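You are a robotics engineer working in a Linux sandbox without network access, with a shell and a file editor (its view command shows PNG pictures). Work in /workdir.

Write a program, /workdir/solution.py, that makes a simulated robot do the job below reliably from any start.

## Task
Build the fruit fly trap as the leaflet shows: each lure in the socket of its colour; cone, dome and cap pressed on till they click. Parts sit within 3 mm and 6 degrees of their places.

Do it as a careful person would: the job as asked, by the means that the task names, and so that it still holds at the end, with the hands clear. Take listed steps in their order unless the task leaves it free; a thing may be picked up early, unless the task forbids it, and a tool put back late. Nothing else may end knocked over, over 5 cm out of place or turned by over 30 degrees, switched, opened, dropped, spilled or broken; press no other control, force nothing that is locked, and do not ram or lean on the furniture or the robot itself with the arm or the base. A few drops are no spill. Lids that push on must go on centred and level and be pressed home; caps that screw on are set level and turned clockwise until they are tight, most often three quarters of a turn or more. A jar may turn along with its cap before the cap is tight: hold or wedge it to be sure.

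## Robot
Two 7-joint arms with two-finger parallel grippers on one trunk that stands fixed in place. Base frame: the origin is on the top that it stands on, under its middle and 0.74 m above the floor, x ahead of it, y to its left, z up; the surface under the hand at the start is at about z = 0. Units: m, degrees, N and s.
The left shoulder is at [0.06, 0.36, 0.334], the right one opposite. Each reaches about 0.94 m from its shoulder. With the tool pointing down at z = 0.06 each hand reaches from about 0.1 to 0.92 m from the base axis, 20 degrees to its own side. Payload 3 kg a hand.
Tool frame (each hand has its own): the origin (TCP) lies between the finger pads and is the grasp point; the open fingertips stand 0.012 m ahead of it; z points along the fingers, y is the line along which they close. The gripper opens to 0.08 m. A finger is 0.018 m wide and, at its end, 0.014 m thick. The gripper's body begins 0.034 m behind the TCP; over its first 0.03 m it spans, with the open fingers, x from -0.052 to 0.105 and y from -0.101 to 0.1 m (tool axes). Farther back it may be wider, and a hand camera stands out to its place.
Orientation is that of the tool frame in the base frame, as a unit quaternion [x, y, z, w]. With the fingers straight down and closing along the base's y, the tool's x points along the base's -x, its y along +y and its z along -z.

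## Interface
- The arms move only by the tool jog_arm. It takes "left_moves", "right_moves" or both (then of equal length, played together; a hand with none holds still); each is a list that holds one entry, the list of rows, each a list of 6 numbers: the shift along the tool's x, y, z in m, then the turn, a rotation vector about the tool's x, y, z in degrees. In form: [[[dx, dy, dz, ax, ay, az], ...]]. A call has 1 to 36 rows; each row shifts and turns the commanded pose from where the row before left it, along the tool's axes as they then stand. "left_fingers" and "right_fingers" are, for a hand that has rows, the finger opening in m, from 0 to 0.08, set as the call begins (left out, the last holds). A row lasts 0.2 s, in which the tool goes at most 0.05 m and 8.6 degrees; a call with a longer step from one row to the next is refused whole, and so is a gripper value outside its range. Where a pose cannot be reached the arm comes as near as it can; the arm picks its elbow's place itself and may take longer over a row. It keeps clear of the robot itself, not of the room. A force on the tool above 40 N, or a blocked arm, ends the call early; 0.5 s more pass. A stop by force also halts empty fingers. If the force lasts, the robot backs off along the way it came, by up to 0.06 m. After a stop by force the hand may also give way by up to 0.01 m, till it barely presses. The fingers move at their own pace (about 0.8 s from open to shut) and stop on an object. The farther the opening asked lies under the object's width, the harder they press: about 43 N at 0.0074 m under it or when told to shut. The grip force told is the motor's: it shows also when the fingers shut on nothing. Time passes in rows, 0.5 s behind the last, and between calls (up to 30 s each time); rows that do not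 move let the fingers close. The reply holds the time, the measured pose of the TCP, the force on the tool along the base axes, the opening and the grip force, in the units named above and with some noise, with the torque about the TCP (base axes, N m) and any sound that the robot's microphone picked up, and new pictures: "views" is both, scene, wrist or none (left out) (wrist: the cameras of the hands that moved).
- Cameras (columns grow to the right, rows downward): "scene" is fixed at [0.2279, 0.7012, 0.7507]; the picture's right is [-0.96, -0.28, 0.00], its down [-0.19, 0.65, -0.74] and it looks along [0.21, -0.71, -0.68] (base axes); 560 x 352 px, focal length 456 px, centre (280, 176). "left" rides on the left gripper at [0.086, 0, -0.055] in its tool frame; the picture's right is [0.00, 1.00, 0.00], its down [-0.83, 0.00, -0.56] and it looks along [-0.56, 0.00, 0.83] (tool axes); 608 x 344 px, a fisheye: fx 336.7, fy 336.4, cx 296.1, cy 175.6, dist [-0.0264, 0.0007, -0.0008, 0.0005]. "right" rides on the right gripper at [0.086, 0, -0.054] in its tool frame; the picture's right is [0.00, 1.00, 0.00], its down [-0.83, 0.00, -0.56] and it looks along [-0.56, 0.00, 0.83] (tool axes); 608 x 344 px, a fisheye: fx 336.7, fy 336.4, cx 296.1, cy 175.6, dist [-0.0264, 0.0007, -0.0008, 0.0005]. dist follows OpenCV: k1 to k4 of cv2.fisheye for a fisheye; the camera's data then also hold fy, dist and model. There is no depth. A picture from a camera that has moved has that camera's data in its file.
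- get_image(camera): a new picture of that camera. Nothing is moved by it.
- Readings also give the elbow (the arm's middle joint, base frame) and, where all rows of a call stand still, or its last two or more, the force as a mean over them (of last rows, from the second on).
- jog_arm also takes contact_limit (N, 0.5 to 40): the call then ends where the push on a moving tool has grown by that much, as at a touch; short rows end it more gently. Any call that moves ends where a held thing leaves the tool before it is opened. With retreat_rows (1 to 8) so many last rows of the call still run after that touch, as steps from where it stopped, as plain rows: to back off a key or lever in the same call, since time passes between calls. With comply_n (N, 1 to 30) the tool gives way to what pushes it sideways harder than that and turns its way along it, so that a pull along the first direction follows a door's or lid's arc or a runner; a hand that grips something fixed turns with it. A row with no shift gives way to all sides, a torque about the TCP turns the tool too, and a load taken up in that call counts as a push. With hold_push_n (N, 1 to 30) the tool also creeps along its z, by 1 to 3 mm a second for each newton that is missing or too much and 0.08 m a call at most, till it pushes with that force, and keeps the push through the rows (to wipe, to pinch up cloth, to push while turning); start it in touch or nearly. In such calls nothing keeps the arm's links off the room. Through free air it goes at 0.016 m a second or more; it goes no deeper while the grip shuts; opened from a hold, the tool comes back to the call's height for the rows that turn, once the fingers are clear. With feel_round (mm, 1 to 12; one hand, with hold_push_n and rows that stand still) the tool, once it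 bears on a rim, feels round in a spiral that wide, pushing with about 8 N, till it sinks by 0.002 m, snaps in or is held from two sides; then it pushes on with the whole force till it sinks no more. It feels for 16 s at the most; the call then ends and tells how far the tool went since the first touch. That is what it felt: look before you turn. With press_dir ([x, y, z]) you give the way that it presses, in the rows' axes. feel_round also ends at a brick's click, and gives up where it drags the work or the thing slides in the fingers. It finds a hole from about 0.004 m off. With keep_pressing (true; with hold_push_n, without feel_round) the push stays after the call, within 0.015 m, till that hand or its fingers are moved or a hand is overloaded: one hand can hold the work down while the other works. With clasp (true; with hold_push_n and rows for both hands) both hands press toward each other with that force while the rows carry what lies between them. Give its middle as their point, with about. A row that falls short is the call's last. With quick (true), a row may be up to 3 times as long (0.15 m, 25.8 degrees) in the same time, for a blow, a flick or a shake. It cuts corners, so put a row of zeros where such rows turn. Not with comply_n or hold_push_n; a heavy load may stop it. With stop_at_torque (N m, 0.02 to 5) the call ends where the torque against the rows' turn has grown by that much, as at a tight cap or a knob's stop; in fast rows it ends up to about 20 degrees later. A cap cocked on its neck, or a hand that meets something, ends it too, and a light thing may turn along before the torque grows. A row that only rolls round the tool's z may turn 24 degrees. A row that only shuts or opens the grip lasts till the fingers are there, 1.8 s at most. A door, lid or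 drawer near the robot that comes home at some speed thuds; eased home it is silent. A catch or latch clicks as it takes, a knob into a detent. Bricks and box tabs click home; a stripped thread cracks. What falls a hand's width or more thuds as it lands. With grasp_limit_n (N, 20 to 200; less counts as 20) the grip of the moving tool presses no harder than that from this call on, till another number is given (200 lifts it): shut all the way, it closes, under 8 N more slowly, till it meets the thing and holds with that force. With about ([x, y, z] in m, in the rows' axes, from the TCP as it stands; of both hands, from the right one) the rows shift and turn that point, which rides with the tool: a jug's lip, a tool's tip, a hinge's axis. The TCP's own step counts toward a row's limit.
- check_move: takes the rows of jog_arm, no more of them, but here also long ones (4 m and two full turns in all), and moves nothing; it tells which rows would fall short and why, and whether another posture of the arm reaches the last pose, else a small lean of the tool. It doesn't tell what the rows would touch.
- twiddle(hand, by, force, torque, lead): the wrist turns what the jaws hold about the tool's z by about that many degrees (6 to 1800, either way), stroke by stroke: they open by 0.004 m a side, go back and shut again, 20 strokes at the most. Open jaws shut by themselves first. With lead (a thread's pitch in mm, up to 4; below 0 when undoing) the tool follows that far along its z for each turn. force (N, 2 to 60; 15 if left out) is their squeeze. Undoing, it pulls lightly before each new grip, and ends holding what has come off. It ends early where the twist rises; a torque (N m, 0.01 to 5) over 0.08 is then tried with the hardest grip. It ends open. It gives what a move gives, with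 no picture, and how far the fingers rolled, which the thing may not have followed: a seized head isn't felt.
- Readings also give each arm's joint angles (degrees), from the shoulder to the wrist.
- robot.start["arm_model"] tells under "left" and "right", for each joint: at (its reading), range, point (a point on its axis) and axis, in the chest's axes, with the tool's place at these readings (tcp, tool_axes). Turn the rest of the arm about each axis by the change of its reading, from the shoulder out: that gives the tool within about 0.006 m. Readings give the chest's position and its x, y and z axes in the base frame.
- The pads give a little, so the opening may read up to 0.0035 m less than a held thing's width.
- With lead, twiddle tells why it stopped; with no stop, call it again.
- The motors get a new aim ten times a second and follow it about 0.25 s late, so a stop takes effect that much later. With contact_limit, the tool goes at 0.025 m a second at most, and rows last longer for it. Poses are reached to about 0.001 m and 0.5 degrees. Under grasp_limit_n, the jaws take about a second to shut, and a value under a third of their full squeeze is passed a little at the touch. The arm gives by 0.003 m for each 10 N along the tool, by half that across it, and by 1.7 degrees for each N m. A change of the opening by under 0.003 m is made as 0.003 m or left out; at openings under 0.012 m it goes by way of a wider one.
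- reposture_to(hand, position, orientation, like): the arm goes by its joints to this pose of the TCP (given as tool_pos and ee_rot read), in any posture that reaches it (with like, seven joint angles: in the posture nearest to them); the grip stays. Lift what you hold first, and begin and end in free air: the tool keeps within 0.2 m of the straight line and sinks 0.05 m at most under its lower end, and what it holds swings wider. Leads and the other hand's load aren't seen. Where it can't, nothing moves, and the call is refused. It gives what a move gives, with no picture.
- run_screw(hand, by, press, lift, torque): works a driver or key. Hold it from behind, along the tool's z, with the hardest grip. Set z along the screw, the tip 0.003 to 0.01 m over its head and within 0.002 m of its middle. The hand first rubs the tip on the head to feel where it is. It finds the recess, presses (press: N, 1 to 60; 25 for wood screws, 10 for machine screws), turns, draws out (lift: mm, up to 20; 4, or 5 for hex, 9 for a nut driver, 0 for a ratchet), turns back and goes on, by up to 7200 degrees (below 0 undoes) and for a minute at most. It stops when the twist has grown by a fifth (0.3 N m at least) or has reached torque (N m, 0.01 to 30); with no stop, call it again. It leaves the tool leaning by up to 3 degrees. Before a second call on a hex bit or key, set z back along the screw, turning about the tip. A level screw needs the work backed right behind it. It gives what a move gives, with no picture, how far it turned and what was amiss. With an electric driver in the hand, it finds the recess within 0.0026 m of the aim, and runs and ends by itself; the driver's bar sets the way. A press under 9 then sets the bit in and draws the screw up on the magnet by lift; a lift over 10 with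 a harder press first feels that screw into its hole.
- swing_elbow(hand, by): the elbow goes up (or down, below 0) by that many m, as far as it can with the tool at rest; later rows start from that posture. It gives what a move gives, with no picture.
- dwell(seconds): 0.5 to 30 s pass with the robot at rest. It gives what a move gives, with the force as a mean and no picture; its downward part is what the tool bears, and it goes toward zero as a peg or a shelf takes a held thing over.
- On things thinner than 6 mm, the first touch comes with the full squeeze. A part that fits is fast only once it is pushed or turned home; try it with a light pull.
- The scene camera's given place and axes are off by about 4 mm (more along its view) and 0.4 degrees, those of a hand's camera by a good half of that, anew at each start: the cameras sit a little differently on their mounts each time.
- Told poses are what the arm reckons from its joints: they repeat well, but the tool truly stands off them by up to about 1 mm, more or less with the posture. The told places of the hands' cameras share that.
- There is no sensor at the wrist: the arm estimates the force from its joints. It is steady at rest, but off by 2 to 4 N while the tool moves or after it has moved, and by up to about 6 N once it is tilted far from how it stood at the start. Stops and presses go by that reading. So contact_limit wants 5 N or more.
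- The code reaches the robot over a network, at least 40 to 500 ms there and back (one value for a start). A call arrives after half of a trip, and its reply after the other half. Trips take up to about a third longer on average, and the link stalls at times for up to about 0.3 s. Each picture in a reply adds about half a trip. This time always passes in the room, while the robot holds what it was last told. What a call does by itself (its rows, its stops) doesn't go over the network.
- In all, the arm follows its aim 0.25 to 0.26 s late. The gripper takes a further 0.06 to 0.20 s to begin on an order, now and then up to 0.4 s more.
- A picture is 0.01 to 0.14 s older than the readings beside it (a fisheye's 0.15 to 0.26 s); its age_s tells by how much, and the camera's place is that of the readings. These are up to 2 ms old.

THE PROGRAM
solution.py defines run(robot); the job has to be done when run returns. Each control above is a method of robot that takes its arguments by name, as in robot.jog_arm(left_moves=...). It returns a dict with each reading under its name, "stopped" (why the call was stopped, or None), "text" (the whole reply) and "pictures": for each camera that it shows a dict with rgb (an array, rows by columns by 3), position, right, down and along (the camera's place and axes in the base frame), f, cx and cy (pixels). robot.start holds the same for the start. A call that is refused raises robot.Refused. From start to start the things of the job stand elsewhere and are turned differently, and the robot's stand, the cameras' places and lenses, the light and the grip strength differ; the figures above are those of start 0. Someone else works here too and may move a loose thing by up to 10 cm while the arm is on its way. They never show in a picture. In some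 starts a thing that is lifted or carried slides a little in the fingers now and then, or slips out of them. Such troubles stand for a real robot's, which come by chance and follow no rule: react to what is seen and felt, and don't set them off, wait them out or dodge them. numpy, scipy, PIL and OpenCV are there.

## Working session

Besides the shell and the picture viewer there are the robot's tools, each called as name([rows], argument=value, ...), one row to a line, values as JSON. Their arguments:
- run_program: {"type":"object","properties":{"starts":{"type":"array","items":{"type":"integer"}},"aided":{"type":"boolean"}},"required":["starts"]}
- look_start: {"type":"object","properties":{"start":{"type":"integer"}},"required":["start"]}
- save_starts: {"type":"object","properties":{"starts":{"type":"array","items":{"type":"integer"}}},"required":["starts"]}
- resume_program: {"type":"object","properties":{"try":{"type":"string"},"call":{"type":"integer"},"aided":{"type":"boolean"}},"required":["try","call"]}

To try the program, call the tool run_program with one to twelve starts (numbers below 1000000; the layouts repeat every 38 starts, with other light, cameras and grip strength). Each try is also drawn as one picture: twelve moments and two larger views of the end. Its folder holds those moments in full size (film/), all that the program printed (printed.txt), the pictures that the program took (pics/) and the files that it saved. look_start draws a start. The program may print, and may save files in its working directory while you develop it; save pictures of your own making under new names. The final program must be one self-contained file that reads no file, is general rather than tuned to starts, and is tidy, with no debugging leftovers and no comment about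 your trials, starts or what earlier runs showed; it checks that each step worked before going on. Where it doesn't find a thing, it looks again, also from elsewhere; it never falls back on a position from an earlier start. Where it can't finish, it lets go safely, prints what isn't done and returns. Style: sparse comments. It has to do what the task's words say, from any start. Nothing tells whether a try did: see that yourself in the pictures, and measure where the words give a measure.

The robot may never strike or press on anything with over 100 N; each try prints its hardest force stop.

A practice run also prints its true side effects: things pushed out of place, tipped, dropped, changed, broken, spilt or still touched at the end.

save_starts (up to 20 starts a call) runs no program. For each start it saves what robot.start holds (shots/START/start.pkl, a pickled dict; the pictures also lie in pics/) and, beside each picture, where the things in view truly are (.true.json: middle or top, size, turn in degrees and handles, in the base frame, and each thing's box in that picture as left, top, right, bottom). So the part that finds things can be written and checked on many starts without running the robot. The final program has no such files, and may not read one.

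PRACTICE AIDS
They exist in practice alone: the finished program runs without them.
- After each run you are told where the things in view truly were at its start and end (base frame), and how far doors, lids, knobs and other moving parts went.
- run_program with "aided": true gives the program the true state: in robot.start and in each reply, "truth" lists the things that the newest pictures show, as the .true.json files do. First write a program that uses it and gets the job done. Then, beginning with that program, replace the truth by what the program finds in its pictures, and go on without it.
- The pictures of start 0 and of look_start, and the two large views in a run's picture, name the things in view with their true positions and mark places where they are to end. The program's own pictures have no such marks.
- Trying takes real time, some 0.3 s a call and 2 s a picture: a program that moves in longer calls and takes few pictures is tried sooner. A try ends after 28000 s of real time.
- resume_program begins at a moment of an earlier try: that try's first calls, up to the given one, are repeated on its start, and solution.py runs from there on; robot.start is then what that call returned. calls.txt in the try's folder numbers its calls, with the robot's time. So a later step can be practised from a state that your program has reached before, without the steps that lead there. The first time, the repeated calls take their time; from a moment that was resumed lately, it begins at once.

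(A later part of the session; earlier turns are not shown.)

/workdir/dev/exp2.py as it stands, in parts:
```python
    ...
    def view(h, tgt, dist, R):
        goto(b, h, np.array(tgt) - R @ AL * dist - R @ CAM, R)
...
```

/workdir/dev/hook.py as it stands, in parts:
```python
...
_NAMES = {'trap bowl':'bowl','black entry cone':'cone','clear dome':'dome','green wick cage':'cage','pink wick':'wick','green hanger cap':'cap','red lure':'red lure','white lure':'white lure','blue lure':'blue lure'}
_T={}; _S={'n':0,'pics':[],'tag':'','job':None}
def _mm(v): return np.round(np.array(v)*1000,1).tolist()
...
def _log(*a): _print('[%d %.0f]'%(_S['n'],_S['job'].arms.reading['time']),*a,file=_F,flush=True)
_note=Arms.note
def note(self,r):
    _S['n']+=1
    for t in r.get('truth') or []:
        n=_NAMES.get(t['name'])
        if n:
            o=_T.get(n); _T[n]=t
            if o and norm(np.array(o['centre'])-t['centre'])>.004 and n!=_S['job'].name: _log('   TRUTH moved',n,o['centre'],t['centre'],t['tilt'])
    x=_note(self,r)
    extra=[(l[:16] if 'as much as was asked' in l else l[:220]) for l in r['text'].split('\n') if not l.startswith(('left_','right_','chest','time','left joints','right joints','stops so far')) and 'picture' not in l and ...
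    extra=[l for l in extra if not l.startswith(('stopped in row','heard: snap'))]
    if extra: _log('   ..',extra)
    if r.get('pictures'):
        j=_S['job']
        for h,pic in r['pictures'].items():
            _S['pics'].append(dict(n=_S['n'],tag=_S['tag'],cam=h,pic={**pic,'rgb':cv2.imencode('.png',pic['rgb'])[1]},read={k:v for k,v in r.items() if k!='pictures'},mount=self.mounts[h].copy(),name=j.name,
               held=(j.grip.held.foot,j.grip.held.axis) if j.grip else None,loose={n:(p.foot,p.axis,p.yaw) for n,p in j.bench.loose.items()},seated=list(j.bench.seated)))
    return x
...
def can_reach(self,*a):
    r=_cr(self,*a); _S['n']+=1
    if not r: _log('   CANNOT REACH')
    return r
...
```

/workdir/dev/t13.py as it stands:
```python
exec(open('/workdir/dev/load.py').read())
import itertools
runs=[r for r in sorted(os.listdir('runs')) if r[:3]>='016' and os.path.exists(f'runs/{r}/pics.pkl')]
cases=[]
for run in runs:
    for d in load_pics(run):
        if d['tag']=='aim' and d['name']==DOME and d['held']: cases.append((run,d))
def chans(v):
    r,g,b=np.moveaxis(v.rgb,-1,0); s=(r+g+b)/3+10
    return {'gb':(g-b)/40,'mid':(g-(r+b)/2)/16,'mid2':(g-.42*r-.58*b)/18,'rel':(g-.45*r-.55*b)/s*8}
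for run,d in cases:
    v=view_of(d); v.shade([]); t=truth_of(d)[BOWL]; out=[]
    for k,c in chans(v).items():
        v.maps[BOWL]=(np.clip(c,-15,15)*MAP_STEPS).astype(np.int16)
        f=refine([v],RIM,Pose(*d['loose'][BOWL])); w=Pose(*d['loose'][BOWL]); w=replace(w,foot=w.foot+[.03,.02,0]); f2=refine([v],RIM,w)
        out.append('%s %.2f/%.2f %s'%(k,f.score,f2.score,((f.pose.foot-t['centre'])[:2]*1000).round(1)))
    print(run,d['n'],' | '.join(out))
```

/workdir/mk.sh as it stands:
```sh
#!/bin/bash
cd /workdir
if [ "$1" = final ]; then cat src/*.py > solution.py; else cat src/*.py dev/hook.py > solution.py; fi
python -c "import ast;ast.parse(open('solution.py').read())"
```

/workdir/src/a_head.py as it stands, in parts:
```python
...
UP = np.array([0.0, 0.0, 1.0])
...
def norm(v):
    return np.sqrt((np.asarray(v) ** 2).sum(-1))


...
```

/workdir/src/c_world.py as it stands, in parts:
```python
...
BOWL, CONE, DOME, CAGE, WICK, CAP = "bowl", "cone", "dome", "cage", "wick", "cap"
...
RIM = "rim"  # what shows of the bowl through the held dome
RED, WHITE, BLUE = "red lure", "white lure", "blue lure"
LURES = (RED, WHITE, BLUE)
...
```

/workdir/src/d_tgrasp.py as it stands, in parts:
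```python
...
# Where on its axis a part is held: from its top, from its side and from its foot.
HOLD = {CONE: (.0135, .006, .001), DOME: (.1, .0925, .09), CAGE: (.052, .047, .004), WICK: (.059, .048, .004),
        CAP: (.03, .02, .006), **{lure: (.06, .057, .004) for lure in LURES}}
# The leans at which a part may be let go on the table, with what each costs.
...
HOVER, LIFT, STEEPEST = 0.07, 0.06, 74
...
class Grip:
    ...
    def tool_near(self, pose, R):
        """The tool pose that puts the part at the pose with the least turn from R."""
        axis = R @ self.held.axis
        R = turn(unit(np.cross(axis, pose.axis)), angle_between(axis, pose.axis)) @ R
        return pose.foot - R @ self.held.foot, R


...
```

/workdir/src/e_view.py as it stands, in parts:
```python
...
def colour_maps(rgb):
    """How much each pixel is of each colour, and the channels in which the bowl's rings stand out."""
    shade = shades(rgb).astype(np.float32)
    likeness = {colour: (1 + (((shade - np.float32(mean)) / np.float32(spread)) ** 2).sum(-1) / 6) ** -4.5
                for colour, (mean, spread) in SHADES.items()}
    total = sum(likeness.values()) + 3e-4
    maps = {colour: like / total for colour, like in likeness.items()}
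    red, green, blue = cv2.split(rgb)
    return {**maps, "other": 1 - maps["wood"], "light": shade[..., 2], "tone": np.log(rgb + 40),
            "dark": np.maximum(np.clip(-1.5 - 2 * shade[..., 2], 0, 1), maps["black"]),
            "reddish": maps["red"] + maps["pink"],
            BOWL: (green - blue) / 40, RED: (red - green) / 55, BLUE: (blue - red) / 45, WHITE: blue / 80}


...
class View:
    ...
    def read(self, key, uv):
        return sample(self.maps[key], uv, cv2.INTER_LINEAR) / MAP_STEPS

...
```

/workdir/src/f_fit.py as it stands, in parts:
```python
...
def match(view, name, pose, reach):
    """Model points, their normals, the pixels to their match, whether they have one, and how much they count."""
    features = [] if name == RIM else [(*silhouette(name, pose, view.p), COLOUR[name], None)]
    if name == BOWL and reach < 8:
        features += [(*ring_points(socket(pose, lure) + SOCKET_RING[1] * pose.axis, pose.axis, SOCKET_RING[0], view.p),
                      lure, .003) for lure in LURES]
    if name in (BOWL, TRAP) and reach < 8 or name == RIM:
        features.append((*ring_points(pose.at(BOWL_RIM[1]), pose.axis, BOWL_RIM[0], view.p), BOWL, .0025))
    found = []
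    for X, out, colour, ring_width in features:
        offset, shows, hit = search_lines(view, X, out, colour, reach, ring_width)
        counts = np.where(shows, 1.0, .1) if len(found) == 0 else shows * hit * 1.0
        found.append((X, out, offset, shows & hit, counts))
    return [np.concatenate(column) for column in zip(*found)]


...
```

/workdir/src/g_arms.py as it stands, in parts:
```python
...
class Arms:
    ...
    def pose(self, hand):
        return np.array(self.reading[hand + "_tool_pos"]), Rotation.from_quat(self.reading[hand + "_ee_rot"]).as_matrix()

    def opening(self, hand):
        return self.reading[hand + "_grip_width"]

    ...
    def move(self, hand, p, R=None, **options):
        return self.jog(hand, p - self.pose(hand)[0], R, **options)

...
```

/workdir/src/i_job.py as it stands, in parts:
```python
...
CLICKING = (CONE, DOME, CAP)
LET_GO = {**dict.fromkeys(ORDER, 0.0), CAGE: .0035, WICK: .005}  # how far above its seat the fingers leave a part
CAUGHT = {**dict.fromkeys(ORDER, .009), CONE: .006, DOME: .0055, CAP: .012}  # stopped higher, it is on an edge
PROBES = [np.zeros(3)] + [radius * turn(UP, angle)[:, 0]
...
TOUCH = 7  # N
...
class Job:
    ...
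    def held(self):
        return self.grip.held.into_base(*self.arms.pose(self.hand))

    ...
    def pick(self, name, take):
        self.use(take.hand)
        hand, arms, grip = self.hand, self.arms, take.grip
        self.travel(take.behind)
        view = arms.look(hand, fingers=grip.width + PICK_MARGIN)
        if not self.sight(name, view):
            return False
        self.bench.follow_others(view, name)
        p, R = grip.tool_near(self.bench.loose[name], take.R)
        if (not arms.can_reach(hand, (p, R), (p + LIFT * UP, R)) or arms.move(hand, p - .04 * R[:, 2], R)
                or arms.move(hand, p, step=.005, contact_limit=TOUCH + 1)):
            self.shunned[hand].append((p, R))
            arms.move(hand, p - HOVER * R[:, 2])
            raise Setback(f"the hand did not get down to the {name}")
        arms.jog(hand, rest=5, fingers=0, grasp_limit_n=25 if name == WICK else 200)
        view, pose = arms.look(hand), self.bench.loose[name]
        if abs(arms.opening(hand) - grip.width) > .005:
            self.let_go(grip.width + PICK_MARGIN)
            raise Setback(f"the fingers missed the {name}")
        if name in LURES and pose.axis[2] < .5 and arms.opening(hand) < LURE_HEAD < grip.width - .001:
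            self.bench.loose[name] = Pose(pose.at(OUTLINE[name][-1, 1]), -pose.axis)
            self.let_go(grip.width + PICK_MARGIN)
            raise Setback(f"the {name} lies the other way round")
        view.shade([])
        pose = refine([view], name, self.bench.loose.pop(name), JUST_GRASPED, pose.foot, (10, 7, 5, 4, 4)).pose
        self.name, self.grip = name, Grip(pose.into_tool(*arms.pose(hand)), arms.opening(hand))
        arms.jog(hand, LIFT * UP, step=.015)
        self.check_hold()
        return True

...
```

View /tmp/m1.png

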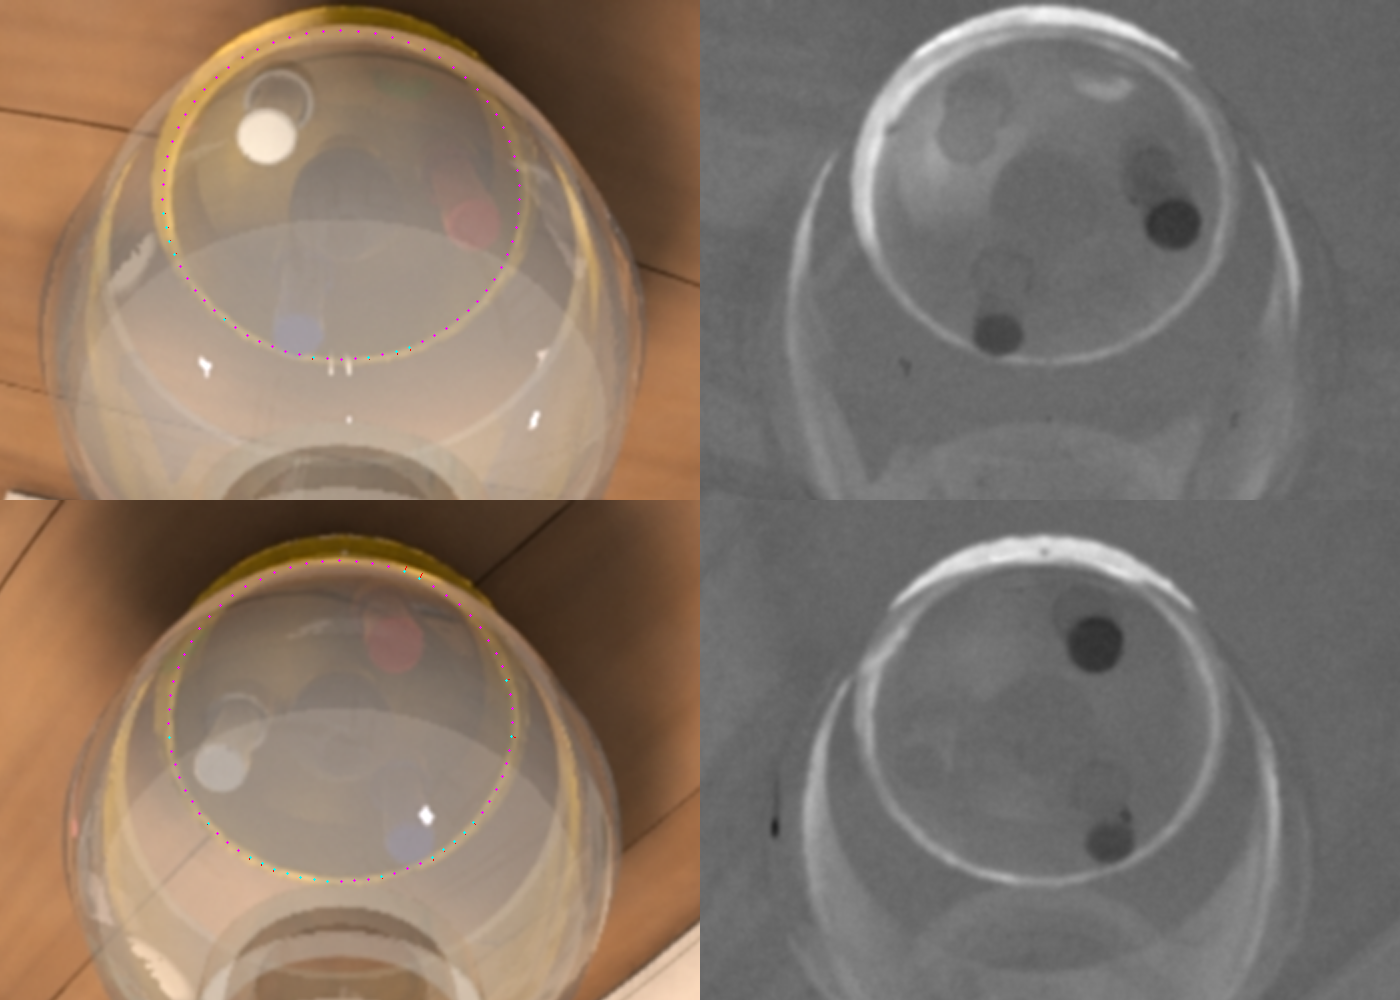

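```bash
cd /workdir && sed -i "s|    return {'gb'.*|    return {'%d'%k:(g-.42*r-.58*b)/k for k in (12,8,6,4)}|" dev/t13.py && python dev/t13.py
```

```text
016_start0 135 12 0.77/0.04 [-0.1 -0.7] | 8 0.79/0.08 [-0.1 -0.7] | 6 0.79/0.18 [-0.1 -0.7] | 4 0.80/0.23 [-0.1 -0.7]
016_start22 143 12 0.79/0.03 [-0.5 -0.1] | 8 0.80/0.07 [-0.5 -0.1] | 6 0.81/0.12 [-0.5 -0.1] | 4 0.84/0.21 [-0.5 -0.1]
016_start24 145 12 0.86/0.06 [0.4 0.2] | 8 0.87/0.10 [0.4 0.2] | 6 0.87/0.18 [0.4 0.2] | 4 0.87/0.21 [0.4 0.2]
016_start6 177 12 0.77/0.06 [ 0.6 -0. ] | 8 0.78/0.06 [ 0.6 -0. ] | 6 0.79/0.05 [ 0.6 -0.1] | 4 0.79/0.05 [ 0.6 -0.1]
016_start7 158 12 0.77/0.04 [-0.9  0.3] | 8 0.79/0.05 [-0.9  0.3] | 6 0.80/0.05 [-0.9  0.3] | 4 0.80/0.13 [-0.9  0.3]
016_start8 161 12 0.66/0.06 [-0.4 -1.1] | 8 0.70/0.07 [-0.4 -1. ] | 6 0.73/0.09 [-0.4 -1. ] | 4 0.73/0.16 [-0.4 -1. ]
017_start10 149 12 0.53/0.01 [0.7 0.3] | 8 0.67/0.02 [0.6 0.3] | 6 0.70/0.02 [0.5 0.3] | 4 0.72/0.04 [0.5 0.3]
017_start10 214 12 0.63/0.05 [ 1.4 -0.5] | 8 0.70/0.05 [ 1.1 -0.4] | 6 0.71/0.07 [ 1.  -0.4] | 4 0.72/0.08 [ 1.1 -0.4]
017_start10 217 12 0.58/0.05 [1.6 0. ] | 8 0.65/0.05 [ 1.5 -0. ] | 6 0.65/0.05 [ 1.5 -0. ] | 4 0.65/0.07 [ 1.5 -0. ]
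017_start10 225 12 0.51/0.05 [1.7 0.2] | 8 0.64/0.05 [1.6 0.3] | 6 0.65/0.06 [1.6 0.2] | 4 0.66/0.07 [1.6 0.2]
017_start11 158 12 0.72/0.05 [1.  0.2] | 8 0.75/0.05 [1.  0.2] | 6 0.77/0.05 [1.  0.2] | 4 0.77/0.07 [1.  0.2]
017_start2 129 12 0.78/0.03 [-0.9 -0.7] | 8 0.79/0.04 [-0.9 -0.7] | 6 0.79/0.09 [-0.9 -0.7] | 4 0.79/0.21 [-0.9 -0.7]
017_start3 149 12 0.74/0.08 [-0.3 -0.3] | 8 0.77/0.07 [-0.3 -0.3] | 6 0.77/0.08 [-0.3 -0.3] | 4 0.77/0.12 [-0.3 -0.3]
017_start5 136 12 0.81/0.06 [-0.4 -0.4] | 8 0.83/0.05 [-0.4 -0.5] | 6 0.84/0.06 [-0.4 -0.5] | 4 0.84/0.06 [-0.4 -0.5]
017_start9 183 12 0.76/0.03 [0.8 0.3] | 8 0.78/0.04 [0.7 0.2] | 6 0.80/0.04 [0.7 0.2] | 4 0.80/0.08 [0.7 0.2]
```

```bash
cd /workdir && python - <<'E'
def sub(p,*pairs):
    s=open(p).read()
    for a,b in pairs:
        assert s.count(a)==1,(p,a,s.count(a))
        s=s.replace(a,b)
    open(p,'w').write(s)
open('dev/sub.py','w').write('''def sub(p,*pairs):
    s=open(p).read()
    for a,b in pairs:
        assert s.count(a)==1,(p,a,s.count(a))
        s=s.replace(a,b)
    open(p,'w').write(s)
def between(p,a,b,new):
    s=open(p).read(); i=s.index(a); j=s.index(b,i) if b else len(s)
    open(p,'w').write(s[:i]+new+s[j:])
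''')
sub('src/e_view.py',('''            BOWL: (green - blue) / 40, RED''','''            RIM: (green - .42 * red - .58 * blue) / 6,
            BOWL: (green - blue) / 40, RED'''))
sub('src/f_fit.py',('''BOWL_RIM[0], view.p), BOWL, .0025))''','''BOWL_RIM[0], view.p),
                         BOWL if name == BOWL else RIM, .0025))'''))
sub('src/d_tgrasp.py',('''DOME: (.1, .0925, .09), CAGE: (.052, .047, .004), WICK: (.059, .048, .004),
        CAP: (.03, .02, .006), **{lure: (.06, .057, .004) for lure in LURES}}''','''DOME: (.099, .0925, .09), CAGE: (.048, .047, .004), WICK: (.053, .048, .004),
        CAP: (.027, .02, .006), **{lure: (.055, .057, .004) for lure in LURES}}'''))
sub('src/i_job.py',('CAGE: .0035, WICK: .005}','CAGE: .0075, WICK: .0105}'),('CAP: .012}  # stopped','CAP: .012, CAGE: .02, WICK: .02}  # stopped'),
('''        p, R = grip.tool_near(self.bench.loose[name], take.R)
        if (not arms.can_reach(hand, (p, R), (p + LIFT * UP, R)) or arms.move(hand, p - .04 * R[:, 2], R)
                or arms.move(hand, p, step=.005, contact_limit=TOUCH + 1)):
''','''        p, R = grip.tool_near(self.bench.loose[name], take.R)
        depths = [p - short * R[:, 2] for short in ((0, .004, .008) if abs(grip.held.axis[2]) < .9 else (0,))]
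        goal = next((at for at in depths if arms.can_reach(hand, (at, R), (at + LIFT * UP, R))), None)
        if (goal is None or arms.move(hand, p - .04 * R[:, 2], R)
                or arms.move(hand, goal, step=.005, contact_limit=TOUCH + 1)):
'''))
sub('dev/hook.py',('''    x=_note(self,r)
''','''    x=_note(self,r)
    j=_S['job']
    if j.grip and j.name in _T and any(_NAMES.get(t['name'])==j.name for t in r.get('truth') or []):
        p,R=self.pose(j.hand); c=R.T@(np.array(_T[j.name]['centre'])-p)
        if _S.get('c') is None: _S['c']=c; _S['t0']=r['time']
        elif norm(c-_S['c'])>.003: _log('   SLIDE',j.name,_S['tag'],'after %.1f s'%(r['time']-_S['t0']),_mm(c-_S['c']),'w',self.opening(j.hand)); _S['c']=c
    elif not j.grip: _S['c']=None
'''))
E
./mk.sh; python dev/tplan.py 1 0 6 3 4 9 | cut -c1-200
```

```text
1 [0.361 0.201] 4s cone r36:9 | red  r-48:18> r0:3 | whit l12:5 | blue l0:3 | dome r0:1 | cage l0:2 | wick r0:3 | cap r0:1
0 [0.255 0.109] 3s cone r0:1 | red  r-24:9 | whit r0:3 | blue r0:3 | dome l0:1 | cage l-24:5 | wick l-12:3 | cap l0:1
6 [0.184 0.143] 5s cone l12:5 | red  r-24:10 | whit r0:3 | blue l60:21> r-12:3 | dome r0:1 | cage l24:5 | wick r0:3 | cap r0:1
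3 [0.153 0.135] 5s cone r0:2 | red  r12:3 | whit r0:4 | blue r-12:3 | dome r0:1 | cage r12:4 | wick l12:5 | cap r0:3
4 [ 0.533 -0.203] 2s cone r0:3 | red  r-36:11 | whit r0:3 | blue r0:3 | dome l12:1 | cage r0:2 | wick l0:3 | cap l0:0
9 [0.166 0.032] 4s cone r0:1 | red  l60:21> r-12:5 | whit l12:5 | blue r-12:3 | dome r0:1 | cage l-12:3 | wick l0:3 | cap r0:1
```

run_program(starts=[1,10,12,13,14,15,16,17,18,19], aided=true)

```text
start 1: the program ran to its end; ended at 521 s after 277 calls; force stops 0; side effects: none; picture: runs/020_start1/film.png
truly, at the start (base frame, m): trap bowl middle [0.361, 0.201, 0.024], turned -63.0 degrees; red lure middle [0.168, 0.317, 0.032], turned -38.0 degrees; white lure middle [0.167, 0.611, 0.032], turned 163.0 degrees; blue lure middle [0.434, 0.476, 0.032], turned 9.0 degrees; green wick cage middle [0.305, -0.157, 0.027], turned -112.0 degrees; pink wick middle [0.431, -0.019, 0.03], turned 86.0 degrees; black entry cone middle [0.225, 0.322, 0.015], turned -131.0 degrees; clear dome middle [0.169, -0.023, 0.054], turned -124.0 degrees; green hanger cap middle [0.349, 0.372, 0.028], turned -129.0 degrees; leaflet middle [0.647, 0.444, 0.133], turned -84.0 degrees
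truly, at the end (base frame, m): trap bowl middle [0.363, 0.204, 0.024], turned -63.0 degrees; red lure middle [0.398, 0.223, 0.036], turned -52.0 degrees; white lure middle [0.329, 0.226, 0.036], turned 72.0 degrees; blue lure middle [0.36, 0.164, 0.036], turned -80.0 degrees; green wick cage middle [0.363, 0.204, 0.133], turned -52.0 degrees; pink wick middle [0.362, 0.204, 0.14], turned 87.0 degrees; black entry cone middle [0.363, 0.204, 0.049], turned -130.0 degrees; clear dome middle [0.363, 0.204, 0.094], turned -125.0 degrees; green hanger cap middle [0.363, 0.204, 0.168], turned -144.0 degrees

start 10: the program ran to its end; ended at 245 s after 124 calls; force stops 0; side effects: none; picture: runs/020_start10/film.png
truly, at the start (base frame, m): trap bowl middle [0.299, 0.076, 0.024], turned 21.0 degrees; red lure middle [0.174, 0.175, 0.032], turned -31.0 degrees; white lure middle [0.345, 0.372, 0.032], turned 169.0 degrees; blue lure middle [0.419, 0.081, 0.032], turned -22.0 degrees; green wick cage middle [0.267, -0.255, 0.027], turned 120.0 degrees; pink wick middle [0.176, -0.085, 0.03], turned 113.0 degrees; black entry cone middle [0.37, 0.22, 0.015], turned 34.0 degrees; clear dome middle [0.315, -0.119, 0.054], turned -158.0 degrees; green hanger cap middle [0.094, 0.073, 0.028], turned 74.0 degrees; leaflet middle [0.616, 0.145, 0.133], turned -86.0 degrees
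truly, at the end (base frame, m): trap bowl middle [0.3, 0.075, 0.024], turned 21.0 degrees; red lure middle [0.286, 0.112, 0.036], turned -106.0 degrees; white lure middle [0.276, 0.044, 0.036], turned -131.0 degrees; blue lure middle [0.466, 0.104, 0.008], turned -61.0 degrees; green wick cage middle [0.267, -0.255, 0.027], turned 120.0 degrees; pink wick middle [0.176, -0.085, 0.03], turned 113.0 degrees; black entry cone middle [0.3, 0.075, 0.049], turned 20.0 degrees; clear dome middle [0.315, -0.119, 0.054], turned -158.0 degrees; green hanger cap middle [0.094, 0.073, 0.028], turned 74.0 degrees
Trying again: the blue lure left the fingers.
Not fitted: blue lure, dome, cage, wick, cap, because no hand can get at the blue lure.

start 12: the program ran to its end; ended at 373 s after 190 calls; force stops 0; side effects: none; picture: runs/020_start12/film.png
truly, at the start (base frame, m): trap bowl middle [0.263, 0.081, 0.024], turned 33.0 degrees; red lure middle [0.228, 0.424, 0.032], turned 178.0 degrees; blue lure middle [0.203, 0.217, 0.032], turned 128.0 degrees; green wick cage middle [0.271, -0.162, 0.027], turned 72.0 degrees; pink wick middle [0.439, -0.098, 0.03], turned -59.0 degrees; black entry cone middle [0.393, 0.031, 0.015], turned 92.0 degrees; clear dome middle [0.136, -0.159, 0.054], turned 63.0 degrees; green hanger cap middle [0.529, -0.12, 0.028], turned 113.0 degrees; leaflet middle [0.63, 0.24, 0.133], turned -84.0 degrees
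truly, at the end (base frame, m): trap bowl middle [0.263, 0.081, 0.024], turned 33.0 degrees; red lure middle [0.241, 0.115, 0.036], turned 149.0 degrees; white lure middle [0.138, 0.24, 0.032], turned -77.0 degrees; blue lure middle [0.203, 0.217, 0.032], turned 128.0 degrees; green wick cage middle [0.271, -0.162, 0.027], turned 72.0 degrees; pink wick middle [0.439, -0.098, 0.03], turned -59.0 degrees; black entry cone middle [0.263, 0.081, 0.049], turned 62.0 degrees; clear dome middle [0.136, -0.159, 0.054], turned 63.0 degrees; green hanger cap middle [0.529, -0.12, 0.028], turned 113.0 degrees
Trying again: the fingers missed the cone.
Trying again: the red lure does not sit in its place.
Not fitted: red lure, white lure, blue lure, dome, cage, wick, cap, because the red lure is nowhere to be seen.

start 13: the program ran to its end; ended at 454 s after 256 calls; force stops 0; side effects: none; picture: runs/020_start13/film.png
truly, at the start (base frame, m): trap bowl middle [0.175, -0.077, 0.024], turned -68.0 degrees; red lure middle [0.463, 0.115, 0.032], turned 16.0 degrees; white lure middle [0.172, 0.095, 0.032], turned 27.0 degrees; blue lure middle [0.371, 0.179, 0.032], turned -155.0 degrees; green wick cage middle [0.44, -0.28, 0.027], turned 132.0 degrees; pink wick middle [0.343, -0.113, 0.03], turned -28.0 degrees; black entry cone middle [0.435, 0.042, 0.015], turned -143.0 degrees; clear dome middle [0.217, -0.448, 0.054], turned 4.0 degrees; green hanger cap middle [0.321, -0.008, 0.028], turned 33.0 degrees; leaflet middle [0.643, 0.014, 0.133], turned -86.0 degrees
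truly, at the end (base frame, m): trap bowl middle [0.176, -0.078, 0.024], turned -67.0 degrees; red lure middle [0.213, -0.063, 0.036], turned 47.0 degrees; white lure middle [0.145, -0.054, 0.036], turned 27.0 degrees; blue lure middle [0.171, -0.118, 0.036], turned -95.0 degrees; green wick cage middle [0.176, -0.077, 0.133], turned 26.0 degrees; black entry cone middle [0.176, -0.078, 0.049], turned -70.0 degrees; clear dome middle [0.176, -0.078, 0.094], turned 33.0 degrees; green hanger cap middle [0.176, -0.078, 0.168], turned -147.0 degrees

start 14: the program ran to its end; ended at 592 s after 303 calls; force stops 0; side effects: none; picture: runs/020_start14/film.png
truly, at the start (base frame, m): trap bowl middle [0.358, 0.018, 0.024], turned -87.0 degrees; red lure middle [0.444, 0.185, 0.032], turned 163.0 degrees; white lure middle [0.325, 0.156, 0.032], turned 14.0 degrees; blue lure middle [0.282, 0.191, 0.032], turned -174.0 degrees; pink wick middle [0.467, -0.041, 0.03], turned 93.0 degrees; black entry cone middle [0.334, 0.237, 0.015], turned -136.0 degrees; clear dome middle [0.218, -0.214, 0.054], turned 159.0 degrees; green hanger cap middle [0.456, -0.204, 0.028], turned -78.0 degrees; leaflet middle [0.65, 0.052, 0.133], turned -84.0 degrees
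truly, at the end (base frame, m): trap bowl middle [0.36, 0.019, 0.024], turned -87.0 degrees; red lure middle [0.4, 0.021, 0.036], turned 145.0 degrees; white lure middle [0.338, 0.052, 0.036], turned -62.0 degrees; blue lure middle [0.342, -0.017, 0.036], turned 171.0 degrees; green wick cage middle [0.36, 0.019, 0.133], turned -25.0 degrees; black entry cone middle [0.36, 0.019, 0.049], turned 162.0 degrees; clear dome middle [0.36, 0.019, 0.094], turned 127.0 degrees; green hanger cap middle [0.36, 0.019, 0.168], turned -167.0 degrees
Trying again: the red lure left the fingers.
Trying again: the red lure left the fingers.

start 15: the program ran to its end; ended at 425 s after 236 calls; force stops 0; side effects: none; picture: runs/020_start15/film.png
truly, at the start (base frame, m): trap bowl middle [0.207, -0.08, 0.024], turned -91.0 degrees; red lure middle [0.376, -0.085, 0.032], turned 169.0 degrees; white lure middle [0.373, -0.133, 0.032], turned 103.0 degrees; blue lure middle [0.32, -0.067, 0.032], turned -175.0 degrees; black entry cone middle [0.19, 0.28, 0.015], turned 141.0 degrees; clear dome middle [0.227, -0.345, 0.054], turned -58.0 degrees; green hanger cap middle [0.548, -0.473, 0.028], turned -63.0 degrees; leaflet middle [0.599, 0.083, 0.133], turned -91.0 degrees
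truly, at the end (base frame, m): trap bowl middle [0.207, -0.08, 0.024], turned -91.0 degrees; red lure middle [0.247, -0.081, 0.036], turned -130.0 degrees; white lure middle [0.188, -0.045, 0.036], turned 87.0 degrees; blue lure middle [0.186, -0.114, 0.036], turned 66.0 degrees; green wick cage middle [0.207, -0.08, 0.133], turned -65.0 degrees; black entry cone middle [0.207, -0.08, 0.049], turned -178.0 degrees; clear dome middle [0.207, -0.08, 0.094], turned -103.0 degrees; green hanger cap middle [0.207, -0.08, 0.168], turned -18.0 degrees

start 16: the program ran to its end; ended at 413 s after 249 calls; force stops 0; side effects: none; picture: runs/020_start16/film.png
truly, at the start (base frame, m): trap bowl middle [0.487, -0.282, 0.024], turned -160.0 degrees; red lure middle [0.396, 0.35, 0.032], turned -139.0 degrees; white lure middle [0.177, 0.02, 0.032], turned 60.0 degrees; blue lure middle [0.336, 0.128, 0.032], turned 171.0 degrees; green wick cage middle [0.305, -0.354, 0.027], turned 154.0 degrees; pink wick middle [0.422, -0.125, 0.03], turned -74.0 degrees; black entry cone middle [0.414, 0.077, 0.015], turned -10.0 degrees; clear dome middle [0.147, -0.206, 0.054], turned 92.0 degrees; green hanger cap middle [0.276, -0.175, 0.028], turned 26.0 degrees; leaflet middle [0.647, 0.102, 0.133], turned -83.0 degrees
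truly, at the end (base frame, m): trap bowl middle [0.492, -0.283, 0.024], turned -160.0 degrees; red lure middle [0.505, -0.32, 0.036], turned 145.0 degrees; white lure middle [0.517, -0.252, 0.036], turned 135.0 degrees; blue lure middle [0.452, -0.275, 0.036], turned 51.0 degrees; green wick cage middle [0.492, -0.282, 0.133], turned -160.0 degrees; black entry cone middle [0.492, -0.283, 0.049], turned -26.0 degrees; clear dome middle [0.492, -0.283, 0.094], turned 107.0 degrees; green hanger cap middle [0.492, -0.283, 0.168], turned 41.0 degrees

start 17: the program ran to its end; ended at 122 s after 47 calls; force stops 0; side effects: none; picture: runs/020_start17/film.png
truly, at the start (base frame, m): trap bowl middle [0.364, -0.027, 0.024], turned 51.0 degrees; red lure middle [0.129, -0.016, 0.032], turned 26.0 degrees; white lure middle [0.097, 0.131, 0.032], turned -1.0 degrees; blue lure middle [0.144, 0.099, 0.032], turned -127.0 degrees; green wick cage middle [0.49, -0.387, 0.027], turned -133.0 degrees; pink wick middle [0.164, -0.261, 0.03], turned 11.0 degrees; black entry cone middle [0.409, 0.162, 0.015], turned -106.0 degrees; clear dome middle [0.236, -0.432, 0.054], turned 70.0 degrees; green hanger cap middle [0.213, -0.189, 0.028], turned 144.0 degrees; leaflet middle [0.646, -0.012, 0.133], turned -100.0 degrees
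truly, at the end (base frame, m): trap bowl middle [0.364, -0.027, 0.024], turned 51.0 degrees; red lure middle [0.129, -0.016, 0.032], turned 26.0 degrees; white lure middle [0.097, 0.131, 0.032], turned -1.0 degrees; blue lure middle [0.144, 0.099, 0.032], turned -127.0 degrees; green wick cage middle [0.49, -0.387, 0.027], turned -133.0 degrees; pink wick middle [0.164, -0.261, 0.03], turned 11.0 degrees; black entry cone middle [0.408, 0.154, 0.015], turned 72.0 degrees; clear dome middle [0.236, -0.432, 0.054], turned 70.0 degrees; green hanger cap middle [0.213, -0.189, 0.028], turned 144.0 degrees
Trying again: the cone left the fingers.
Not fitted: cone, red lure, white lure, blue lure, dome, cage, wick, cap, because no hand can get at the cone.

start 18: the program ran to its end; ended at 179 s after 98 calls; force stops 0; side effects: none; picture: runs/020_start18/film.png
truly, at the start (base frame, m): trap bowl middle [0.161, 0.056, 0.024], turned 41.0 degrees; red lure middle [0.316, -0.041, 0.032], turned -43.0 degrees; white lure middle [0.234, 0.183, 0.032], turned 74.0 degrees; blue lure middle [0.127, 0.494, 0.032], turned 33.0 degrees; green wick cage middle [0.244, -0.367, 0.027], turned 83.0 degrees; pink wick middle [0.21, -0.426, 0.03], turned -72.0 degrees; black entry cone middle [0.327, 0.211, 0.015], turned 158.0 degrees; clear dome middle [0.096, -0.158, 0.054], turned 37.0 degrees; green hanger cap middle [0.398, -0.091, 0.028], turned 130.0 degrees; leaflet middle [0.561, 0.267, 0.133], turned -90.0 degrees
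truly, at the end (base frame, m): trap bowl middle [0.16, 0.057, 0.024], turned 40.0 degrees; red lure middle [0.134, 0.087, 0.036], turned -102.0 degrees; white lure middle [0.215, 0.152, 0.008], turned 145.0 degrees; blue lure middle [0.127, 0.494, 0.032], turned 33.0 degrees; green wick cage middle [0.244, -0.367, 0.027], turned 83.0 degrees; pink wick middle [0.21, -0.426, 0.03], turned -72.0 degrees; black entry cone middle [0.16, 0.057, 0.049], turned 158.0 degrees; clear dome middle [0.096, -0.158, 0.054], turned 37.0 degrees; green hanger cap middle [0.398, -0.091, 0.028], turned 130.0 degrees
Trying again: the white lure left the fingers.
Not fitted: white lure, blue lure, dome, cage, wick, cap, because no hand can get at the white lure.

start 19: the program ran to its end; ended at 491 s after 235 calls; force stops 0; side effects: none; picture: runs/020_start19/film.png
truly, at the start (base frame, m): trap bowl middle [0.308, -0.014, 0.024], turned -21.0 degrees; red lure middle [0.347, 0.233, 0.032], turned 145.0 degrees; white lure middle [0.328, 0.13, 0.032], turned 104.0 degrees; blue lure middle [0.445, 0.27, 0.032], turned 11.0 degrees; green wick cage middle [0.316, -0.486, 0.027], turned 112.0 degrees; pink wick middle [0.18, -0.24, 0.03], turned -55.0 degrees; black entry cone middle [0.196, 0.209, 0.015], turned -94.0 degrees; clear dome middle [0.283, -0.233, 0.054], turned 174.0 degrees; green hanger cap middle [0.533, -0.289, 0.028], turned -36.0 degrees; leaflet middle [0.616, 0.154, 0.133], turned -89.0 degrees
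truly, at the end (base frame, m): trap bowl middle [0.307, -0.014, 0.024], turned -21.0 degrees; red lure middle [0.321, 0.023, 0.036], turned -170.0 degrees; white lure middle [0.267, -0.02, 0.036], turned 91.0 degrees; blue lure middle [0.332, -0.045, 0.036], turned -49.0 degrees; green wick cage middle [0.306, -0.014, 0.133], turned 126.0 degrees; pink wick middle [0.306, -0.015, 0.14], turned 7.0 degrees; black entry cone middle [0.307, -0.014, 0.049], turned -48.0 degrees; clear dome middle [0.307, -0.014, 0.094], turned 158.0 degrees; green hanger cap middle [0.307, -0.014, 0.168], turned 8.0 degrees
```

```bash
cd /workdir && grep -E "SLIDE|left the|thud|TRUTH|NOT SIT|CANNOT|hop failed|set_down" runs/020*/log.txt | cut -c6-220; for s in 10 17 18; do echo == $s; tail -8 runs/020_start$s/log.txt | cut -c1-250; done; echo == 12; sed -n 1,32p runs/020_start12/log.txt | cut -c1-250; echo == 14; grep -A26 -m1 "pick red" runs/020_start14/log.txt | cut -c1-250
```

```text
020_start1/log.txt:[63 140]    CANNOT REACH
020_start1/log.txt:[64 140]    CANNOT REACH
020_start1/log.txt:[70 150] set_down [0.34 0.04 0.  ] [0. 0. 1.]
020_start10/log.txt:Trying again: the blue lure left the fingers.
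020_start12/log.txt:[37 77]    TRUTH moved cone [0.393, 0.031, 0.015] [0.443, 0.071, 0.015] 0
020_start12/log.txt:[38 79]    TRUTH moved cone [0.443, 0.071, 0.015] [0.449, 0.076, 0.015] 0
020_start12/log.txt:[91 163]   NOT SITTING red lure 0.74
020_start14/log.txt:[71 152]    SLIDE cone press after 45.1 s [-1.5, 0.0, -7.1] w 0.0374
020_start14/log.txt:Trying again: the red lure left the fingers.
020_start14/log.txt:Trying again: the red lure left the fingers.
020_start17/log.txt:Trying again: the cone left the fingers.
020_start18/log.txt:Trying again: the white lure left the fingers.
== 10
[110 217]   done white lure [([0.276, 0.044, 0.036], 0, [0.004, 0.068]), ([0.3, 0.075, 0.024], 0, [0.0, 0.048])]
[110 217] === pick blue lure right pitch 0 cost 0.2
[112 221]   confirm blue lure True 0.92 [0.4188 0.0809 0.    ] err [-0.2, -0.1, 0.0] tilt 0/0.0
Trying again: the blue lure left the fingers.
[118 230] search blue lure
[122 238]    seek blue lure 2 0.92 [0.438 0.089 0.008] [0.88 0.47 0.02] err [0.6, 0.3, 0.4] tilt 89/89.0
Not fitted: blue lure, dome, cage, wick, cap, because no hand can get at the blue lure.
[124 244] end cpu 22
== 17
[32 71] survey {'left': [1.7, -0.1, -0.1, 5.1, -0.5, 1.4], 'right': [-0.8, 0.9, -2.9, 2.4, -3.4, 0.2]} boxes 12 missing [] 
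[32 71] === pick cone right pitch 0 cost 0.2
[35 92]   confirm cone True 0.81 [0.4097 0.1615 0.    ] err [0.7, -0.5, 0.0] tilt 0/0.0
Trying again: the cone left the fingers.
[41 103] search cone
[45 114]    seek cone 2 0.70 [0.406 0.142 0.023] [ 0.18  0.85 -0.5 ] err [0.6, 0.3, 0.2] tilt 119/120.0
Not fitted: cone, red lure, white lure, blue lure, dome, cage, wick, cap, because no hand can get at the cone.
[47 122] end cpu 20
== 18
[80 141] === pick white lure right pitch 12 cost 0.3
[82 146]   confirm white lure True 0.87 [0.2342 0.1828 0.    ] err [0.2, -0.2, 0.0] tilt 0/0.0
Trying again: the white lure left the fingers.
[88 154] search white lure
[93 162]    seek white lure 2 0.40 [ 0.744 -0.209  0.008] [ 0.   -1.    0.02] err [529.0, -393.0, 0.4] tilt 89/89.0
[96 172]    seek white lure 3 0.80 [0.232 0.179 0.008] [-0.51 -0.86  0.02] err [1.0, -0.0, 0.4] tilt 89/89.0
Not fitted: white lure, blue lure, dome, cage, wick, cap, because no hand can get at the white lure.
[98 179] end cpu 21
== 12
[32 60] survey {'left': [0.7, -0.8, 6.6, -0.7, 2.9, 3.3], 'right': [1.5, -2.3, 2.2, -2.4, 2.3, -1.8]} boxes 12 missing [] 
[32 60] === pick cone right pitch 0 cost 0.2
[35 77]   confirm cone True 0.81 [0.3939 0.0313 0.    ] err [0.9, 0.3, 0.0] tilt 0/0.0
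[37 77]    TRUTH moved cone [0.393, 0.031, 0.015] [0.443, 0.071, 0.015] 0
[38 79]    TRUTH moved cone [0.443, 0.071, 0.015] [0.449, 0.076, 0.015] 0
Trying again: the fingers missed the cone.
[42 88] === pick cone right pitch 0 cost 0.2
[44 90]    seek cone 1 0.59 [0.449 0.076 0.   ] [0. 0. 1.] err [0.3, -0.2, 0.0] tilt 0/0.0
[44 90]   confirm cone True 0.31 [0.4493 0.0758 0.    ] err [0.3, -0.2, 0.0] tilt 0/0.0
[44 90] === pick cone right pitch 0 cost 0.2
[46 93]   confirm cone True 0.85 [0.4499 0.0772 0.    ] err [0.9, 1.2, 0.0] tilt 0/0.0
[55 105]   held w 36.3 err [1.3, 0.5, 0.5] tilt 0/0.1 | seen 0.69 d [-0.2, 0.3, 0.0] 0.2 err [1.1, 0.8, 0.5] tilt 0/0.2
[55 105]   confirm bowl True 0.78 [0.2642 0.081  0.    ] err [1.2, -0.0, 0.0] tilt 0/0.0 yaw -0.5
[61 113]      probe True 21.7[0.5,0.8] F2 16.5[-0.5,-0.5] F2 14.4[0.8,0.0] F1 1.2[-0.0,0.5] F4!
[67 120]      press True 1.1[0.1,0.7] F3 1.0[0.3,0.9] F9 1.3[0.3,1.5] F11 1.2[0.2,1.4] F15 0.1[-0.2,0.8] F17 0.1[0.1,1.0] F6
[70 124]   confirm bowl True 0.84 [0.264  0.0814 0.    ] err [1.0, 0.4, 0.0] tilt 0/0.0 yaw -0.4
[70 124]   done cone [([0.263, 0.081, 0.049], 0, [0.034, 0.064]), ([0.263, 0.081, 0.024], 0, [0.0, 0.048])]
[70 124] === pick red lure right pitch 36 cost 2.3
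[73 134]   confirm red lure True 0.85 [0.2281 0.4258 0.    ] err [0.1, 1.8, 0.0] tilt 0/0.0
[81 147]   held w 17.2 err [0.3, 1.4, -0.3] tilt 1/0.3 | seen 0.59 d [-0.1, 0.4, 0.0] 0.3 err [0.3, 1.6, -0.3] tilt 1/0.5
[81 147]   confirm bowl True 0.86 [0.2631 0.083  0.    ] err [0.1, 2.0, 0.0] tilt 0/0.0 yaw -0.3
[87 157]      probe True 30.0[0.2,-0.0] F2 26.9[0.1,-0.0] F2 24.2[0.2,0.2] F2 -0.2[-0.4,0.2] F2
[88 159]      press True -0.1[-0.4,0.2] F2
[91 163]   confirm bowl True 0.88 [0.2629 0.0829 0.    ] err [-0.1, 1.9, 0.0] tilt 0/0.0 yaw 0.1
[91 163]   NOT SITTING red lure 0.74
Trying again: the red lure does not sit in its place.
[91 163] search red lure
[96 173]    seek red lure 2 0.00 [0. 0. 0.] [0. 0. 1.] err [-241.0, -115.0, -4.0] tilt 0/0.0
[99 182]    seek red lure 3 0.00 [0. 0. 0.] [0. 0. 1.] err [-241.0, -115.0, -4.0] tilt 0/0.0
[102 186]    seek red lure 4 0.00 [0. 0. 0.] [0. 0. 1.] err [-241.0, -115.0, -4.0] tilt 0/0.0
[116 215]    seek red lure 11 0.11 [ 0.627 -0.532  0.008] [-1.    0.02  0.02] err [354.1, -646.2, -27.6] tilt 0/89.0
[131 246]    seek red lure 18 0.13 [0.575 0.796 0.008] [0.96 0.28 0.02] err [364.5, 690.3, -27.6] tilt 0/89.0
== 14
[118 228] === pick red lure right pitch 0 cost 0.1
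[120 236]   confirm red lure True 0.83 [0.445  0.1849 0.    ] err [1.0, -0.1, 0.0] tilt 0/0.0
Trying again: the red lure left the fingers.
[126 246] search red lure
[130 255]    seek red lure 2 0.89 [0.444 0.186 0.   ] [0. 0. 1.] err [-0.8, -0.2, 0.0] tilt 0/0.0
[130 255] === pick red lure right pitch 0 cost 0.1
[132 259]   confirm red lure True 0.85 [0.4455 0.186  0.    ] err [0.5, -0.0, 0.0] tilt 0/0.0
Trying again: the red lure left the fingers.
[138 270] search red lure
[142 279]    seek red lure 2 0.90 [0.445 0.186 0.   ] [0. 0. 1.] err [-0.8, -0.4, 0.0] tilt 0/0.0
[142 279] === pick red lure right pitch 0 cost 0.1
[144 283]   confirm red lure True 0.83 [0.4471 0.186  0.    ] err [1.1, -0.0, 0.0] tilt 0/0.0
[152 297]   held w 16.9 err [0.4, 0.1, 0.5] tilt 0/0.4 | seen 0.76 d [0.1, -0.4, -0.1] 0.1 err [0.5, -0.3, 0.4] tilt 0/0.4
[152 297]   confirm bowl True 0.87 [0.358  0.0173 0.    ] err [-0.0, 0.3, 0.0] tilt 0/0.0 yaw 0.8
[158 309]      probe True 31.0[0.2,-0.1] F0 27.0[-0.0,0.0] F0 23.9[0.2,0.1] F-1 0.0[-0.1,-0.1] F0
[159 310]      press True 0.0[-0.1,-0.1] F0
[162 315]   confirm bowl True 0.82 [0.3581 0.0175 0.    ] err [0.1, 0.5, 0.0] tilt 0/0.0 yaw -0.2
[162 315]   done red lure [([0.397, 0.02, 0.036], 0, [0.004, 0.068]), ([0.358, 0.017, 0.024], 0, [0.0, 0.048])]
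[162 315] === pick white lure right pitch 0 cost 0.2
[164 322]   confirm white lure True 0.82 [0.3244 0.1542 0.    ] err [-0.6, -1.8, 0.0] tilt 0/0.0
[172 336]   held w 17.3 err [-1.4, 0.8, -0.4] tilt 1/0.3 | seen 0.77 d [0.4, -0.9, -0.0] 1.0 err [-1.3, 0.3, -0.4] tilt 1/1.2
[172 336]   confirm bowl True 0.86 [0.3564 0.0168 0.    ] err [-1.6, -0.2, 0.0] tilt 0/0.0 yaw -0.7
[178 349]      probe True 31.0[-0.3,1.0] F-0 26.9[-0.2,-0.2] F-0 23.4[0.1,-0.2] F0 1.4[-0.3,0.4] F1
[179 350]      press True 1.4[-0.3,0.4] F1
[182 355]   confirm bowl True 0.79 [0.356  0.0172 0.    ] err [-2.0, -0.8, 0.0] tilt 0/0.0 yaw 0.7
[182 355]   done white lure [([0.336, 0.051, 0.036], 0, [0.004, 0.068]), ([0.358, 0.018, 0.024], 0, [0.0, 0.048])]
[182 355] === pick blue lure right pitch 0 cost 0.2
```

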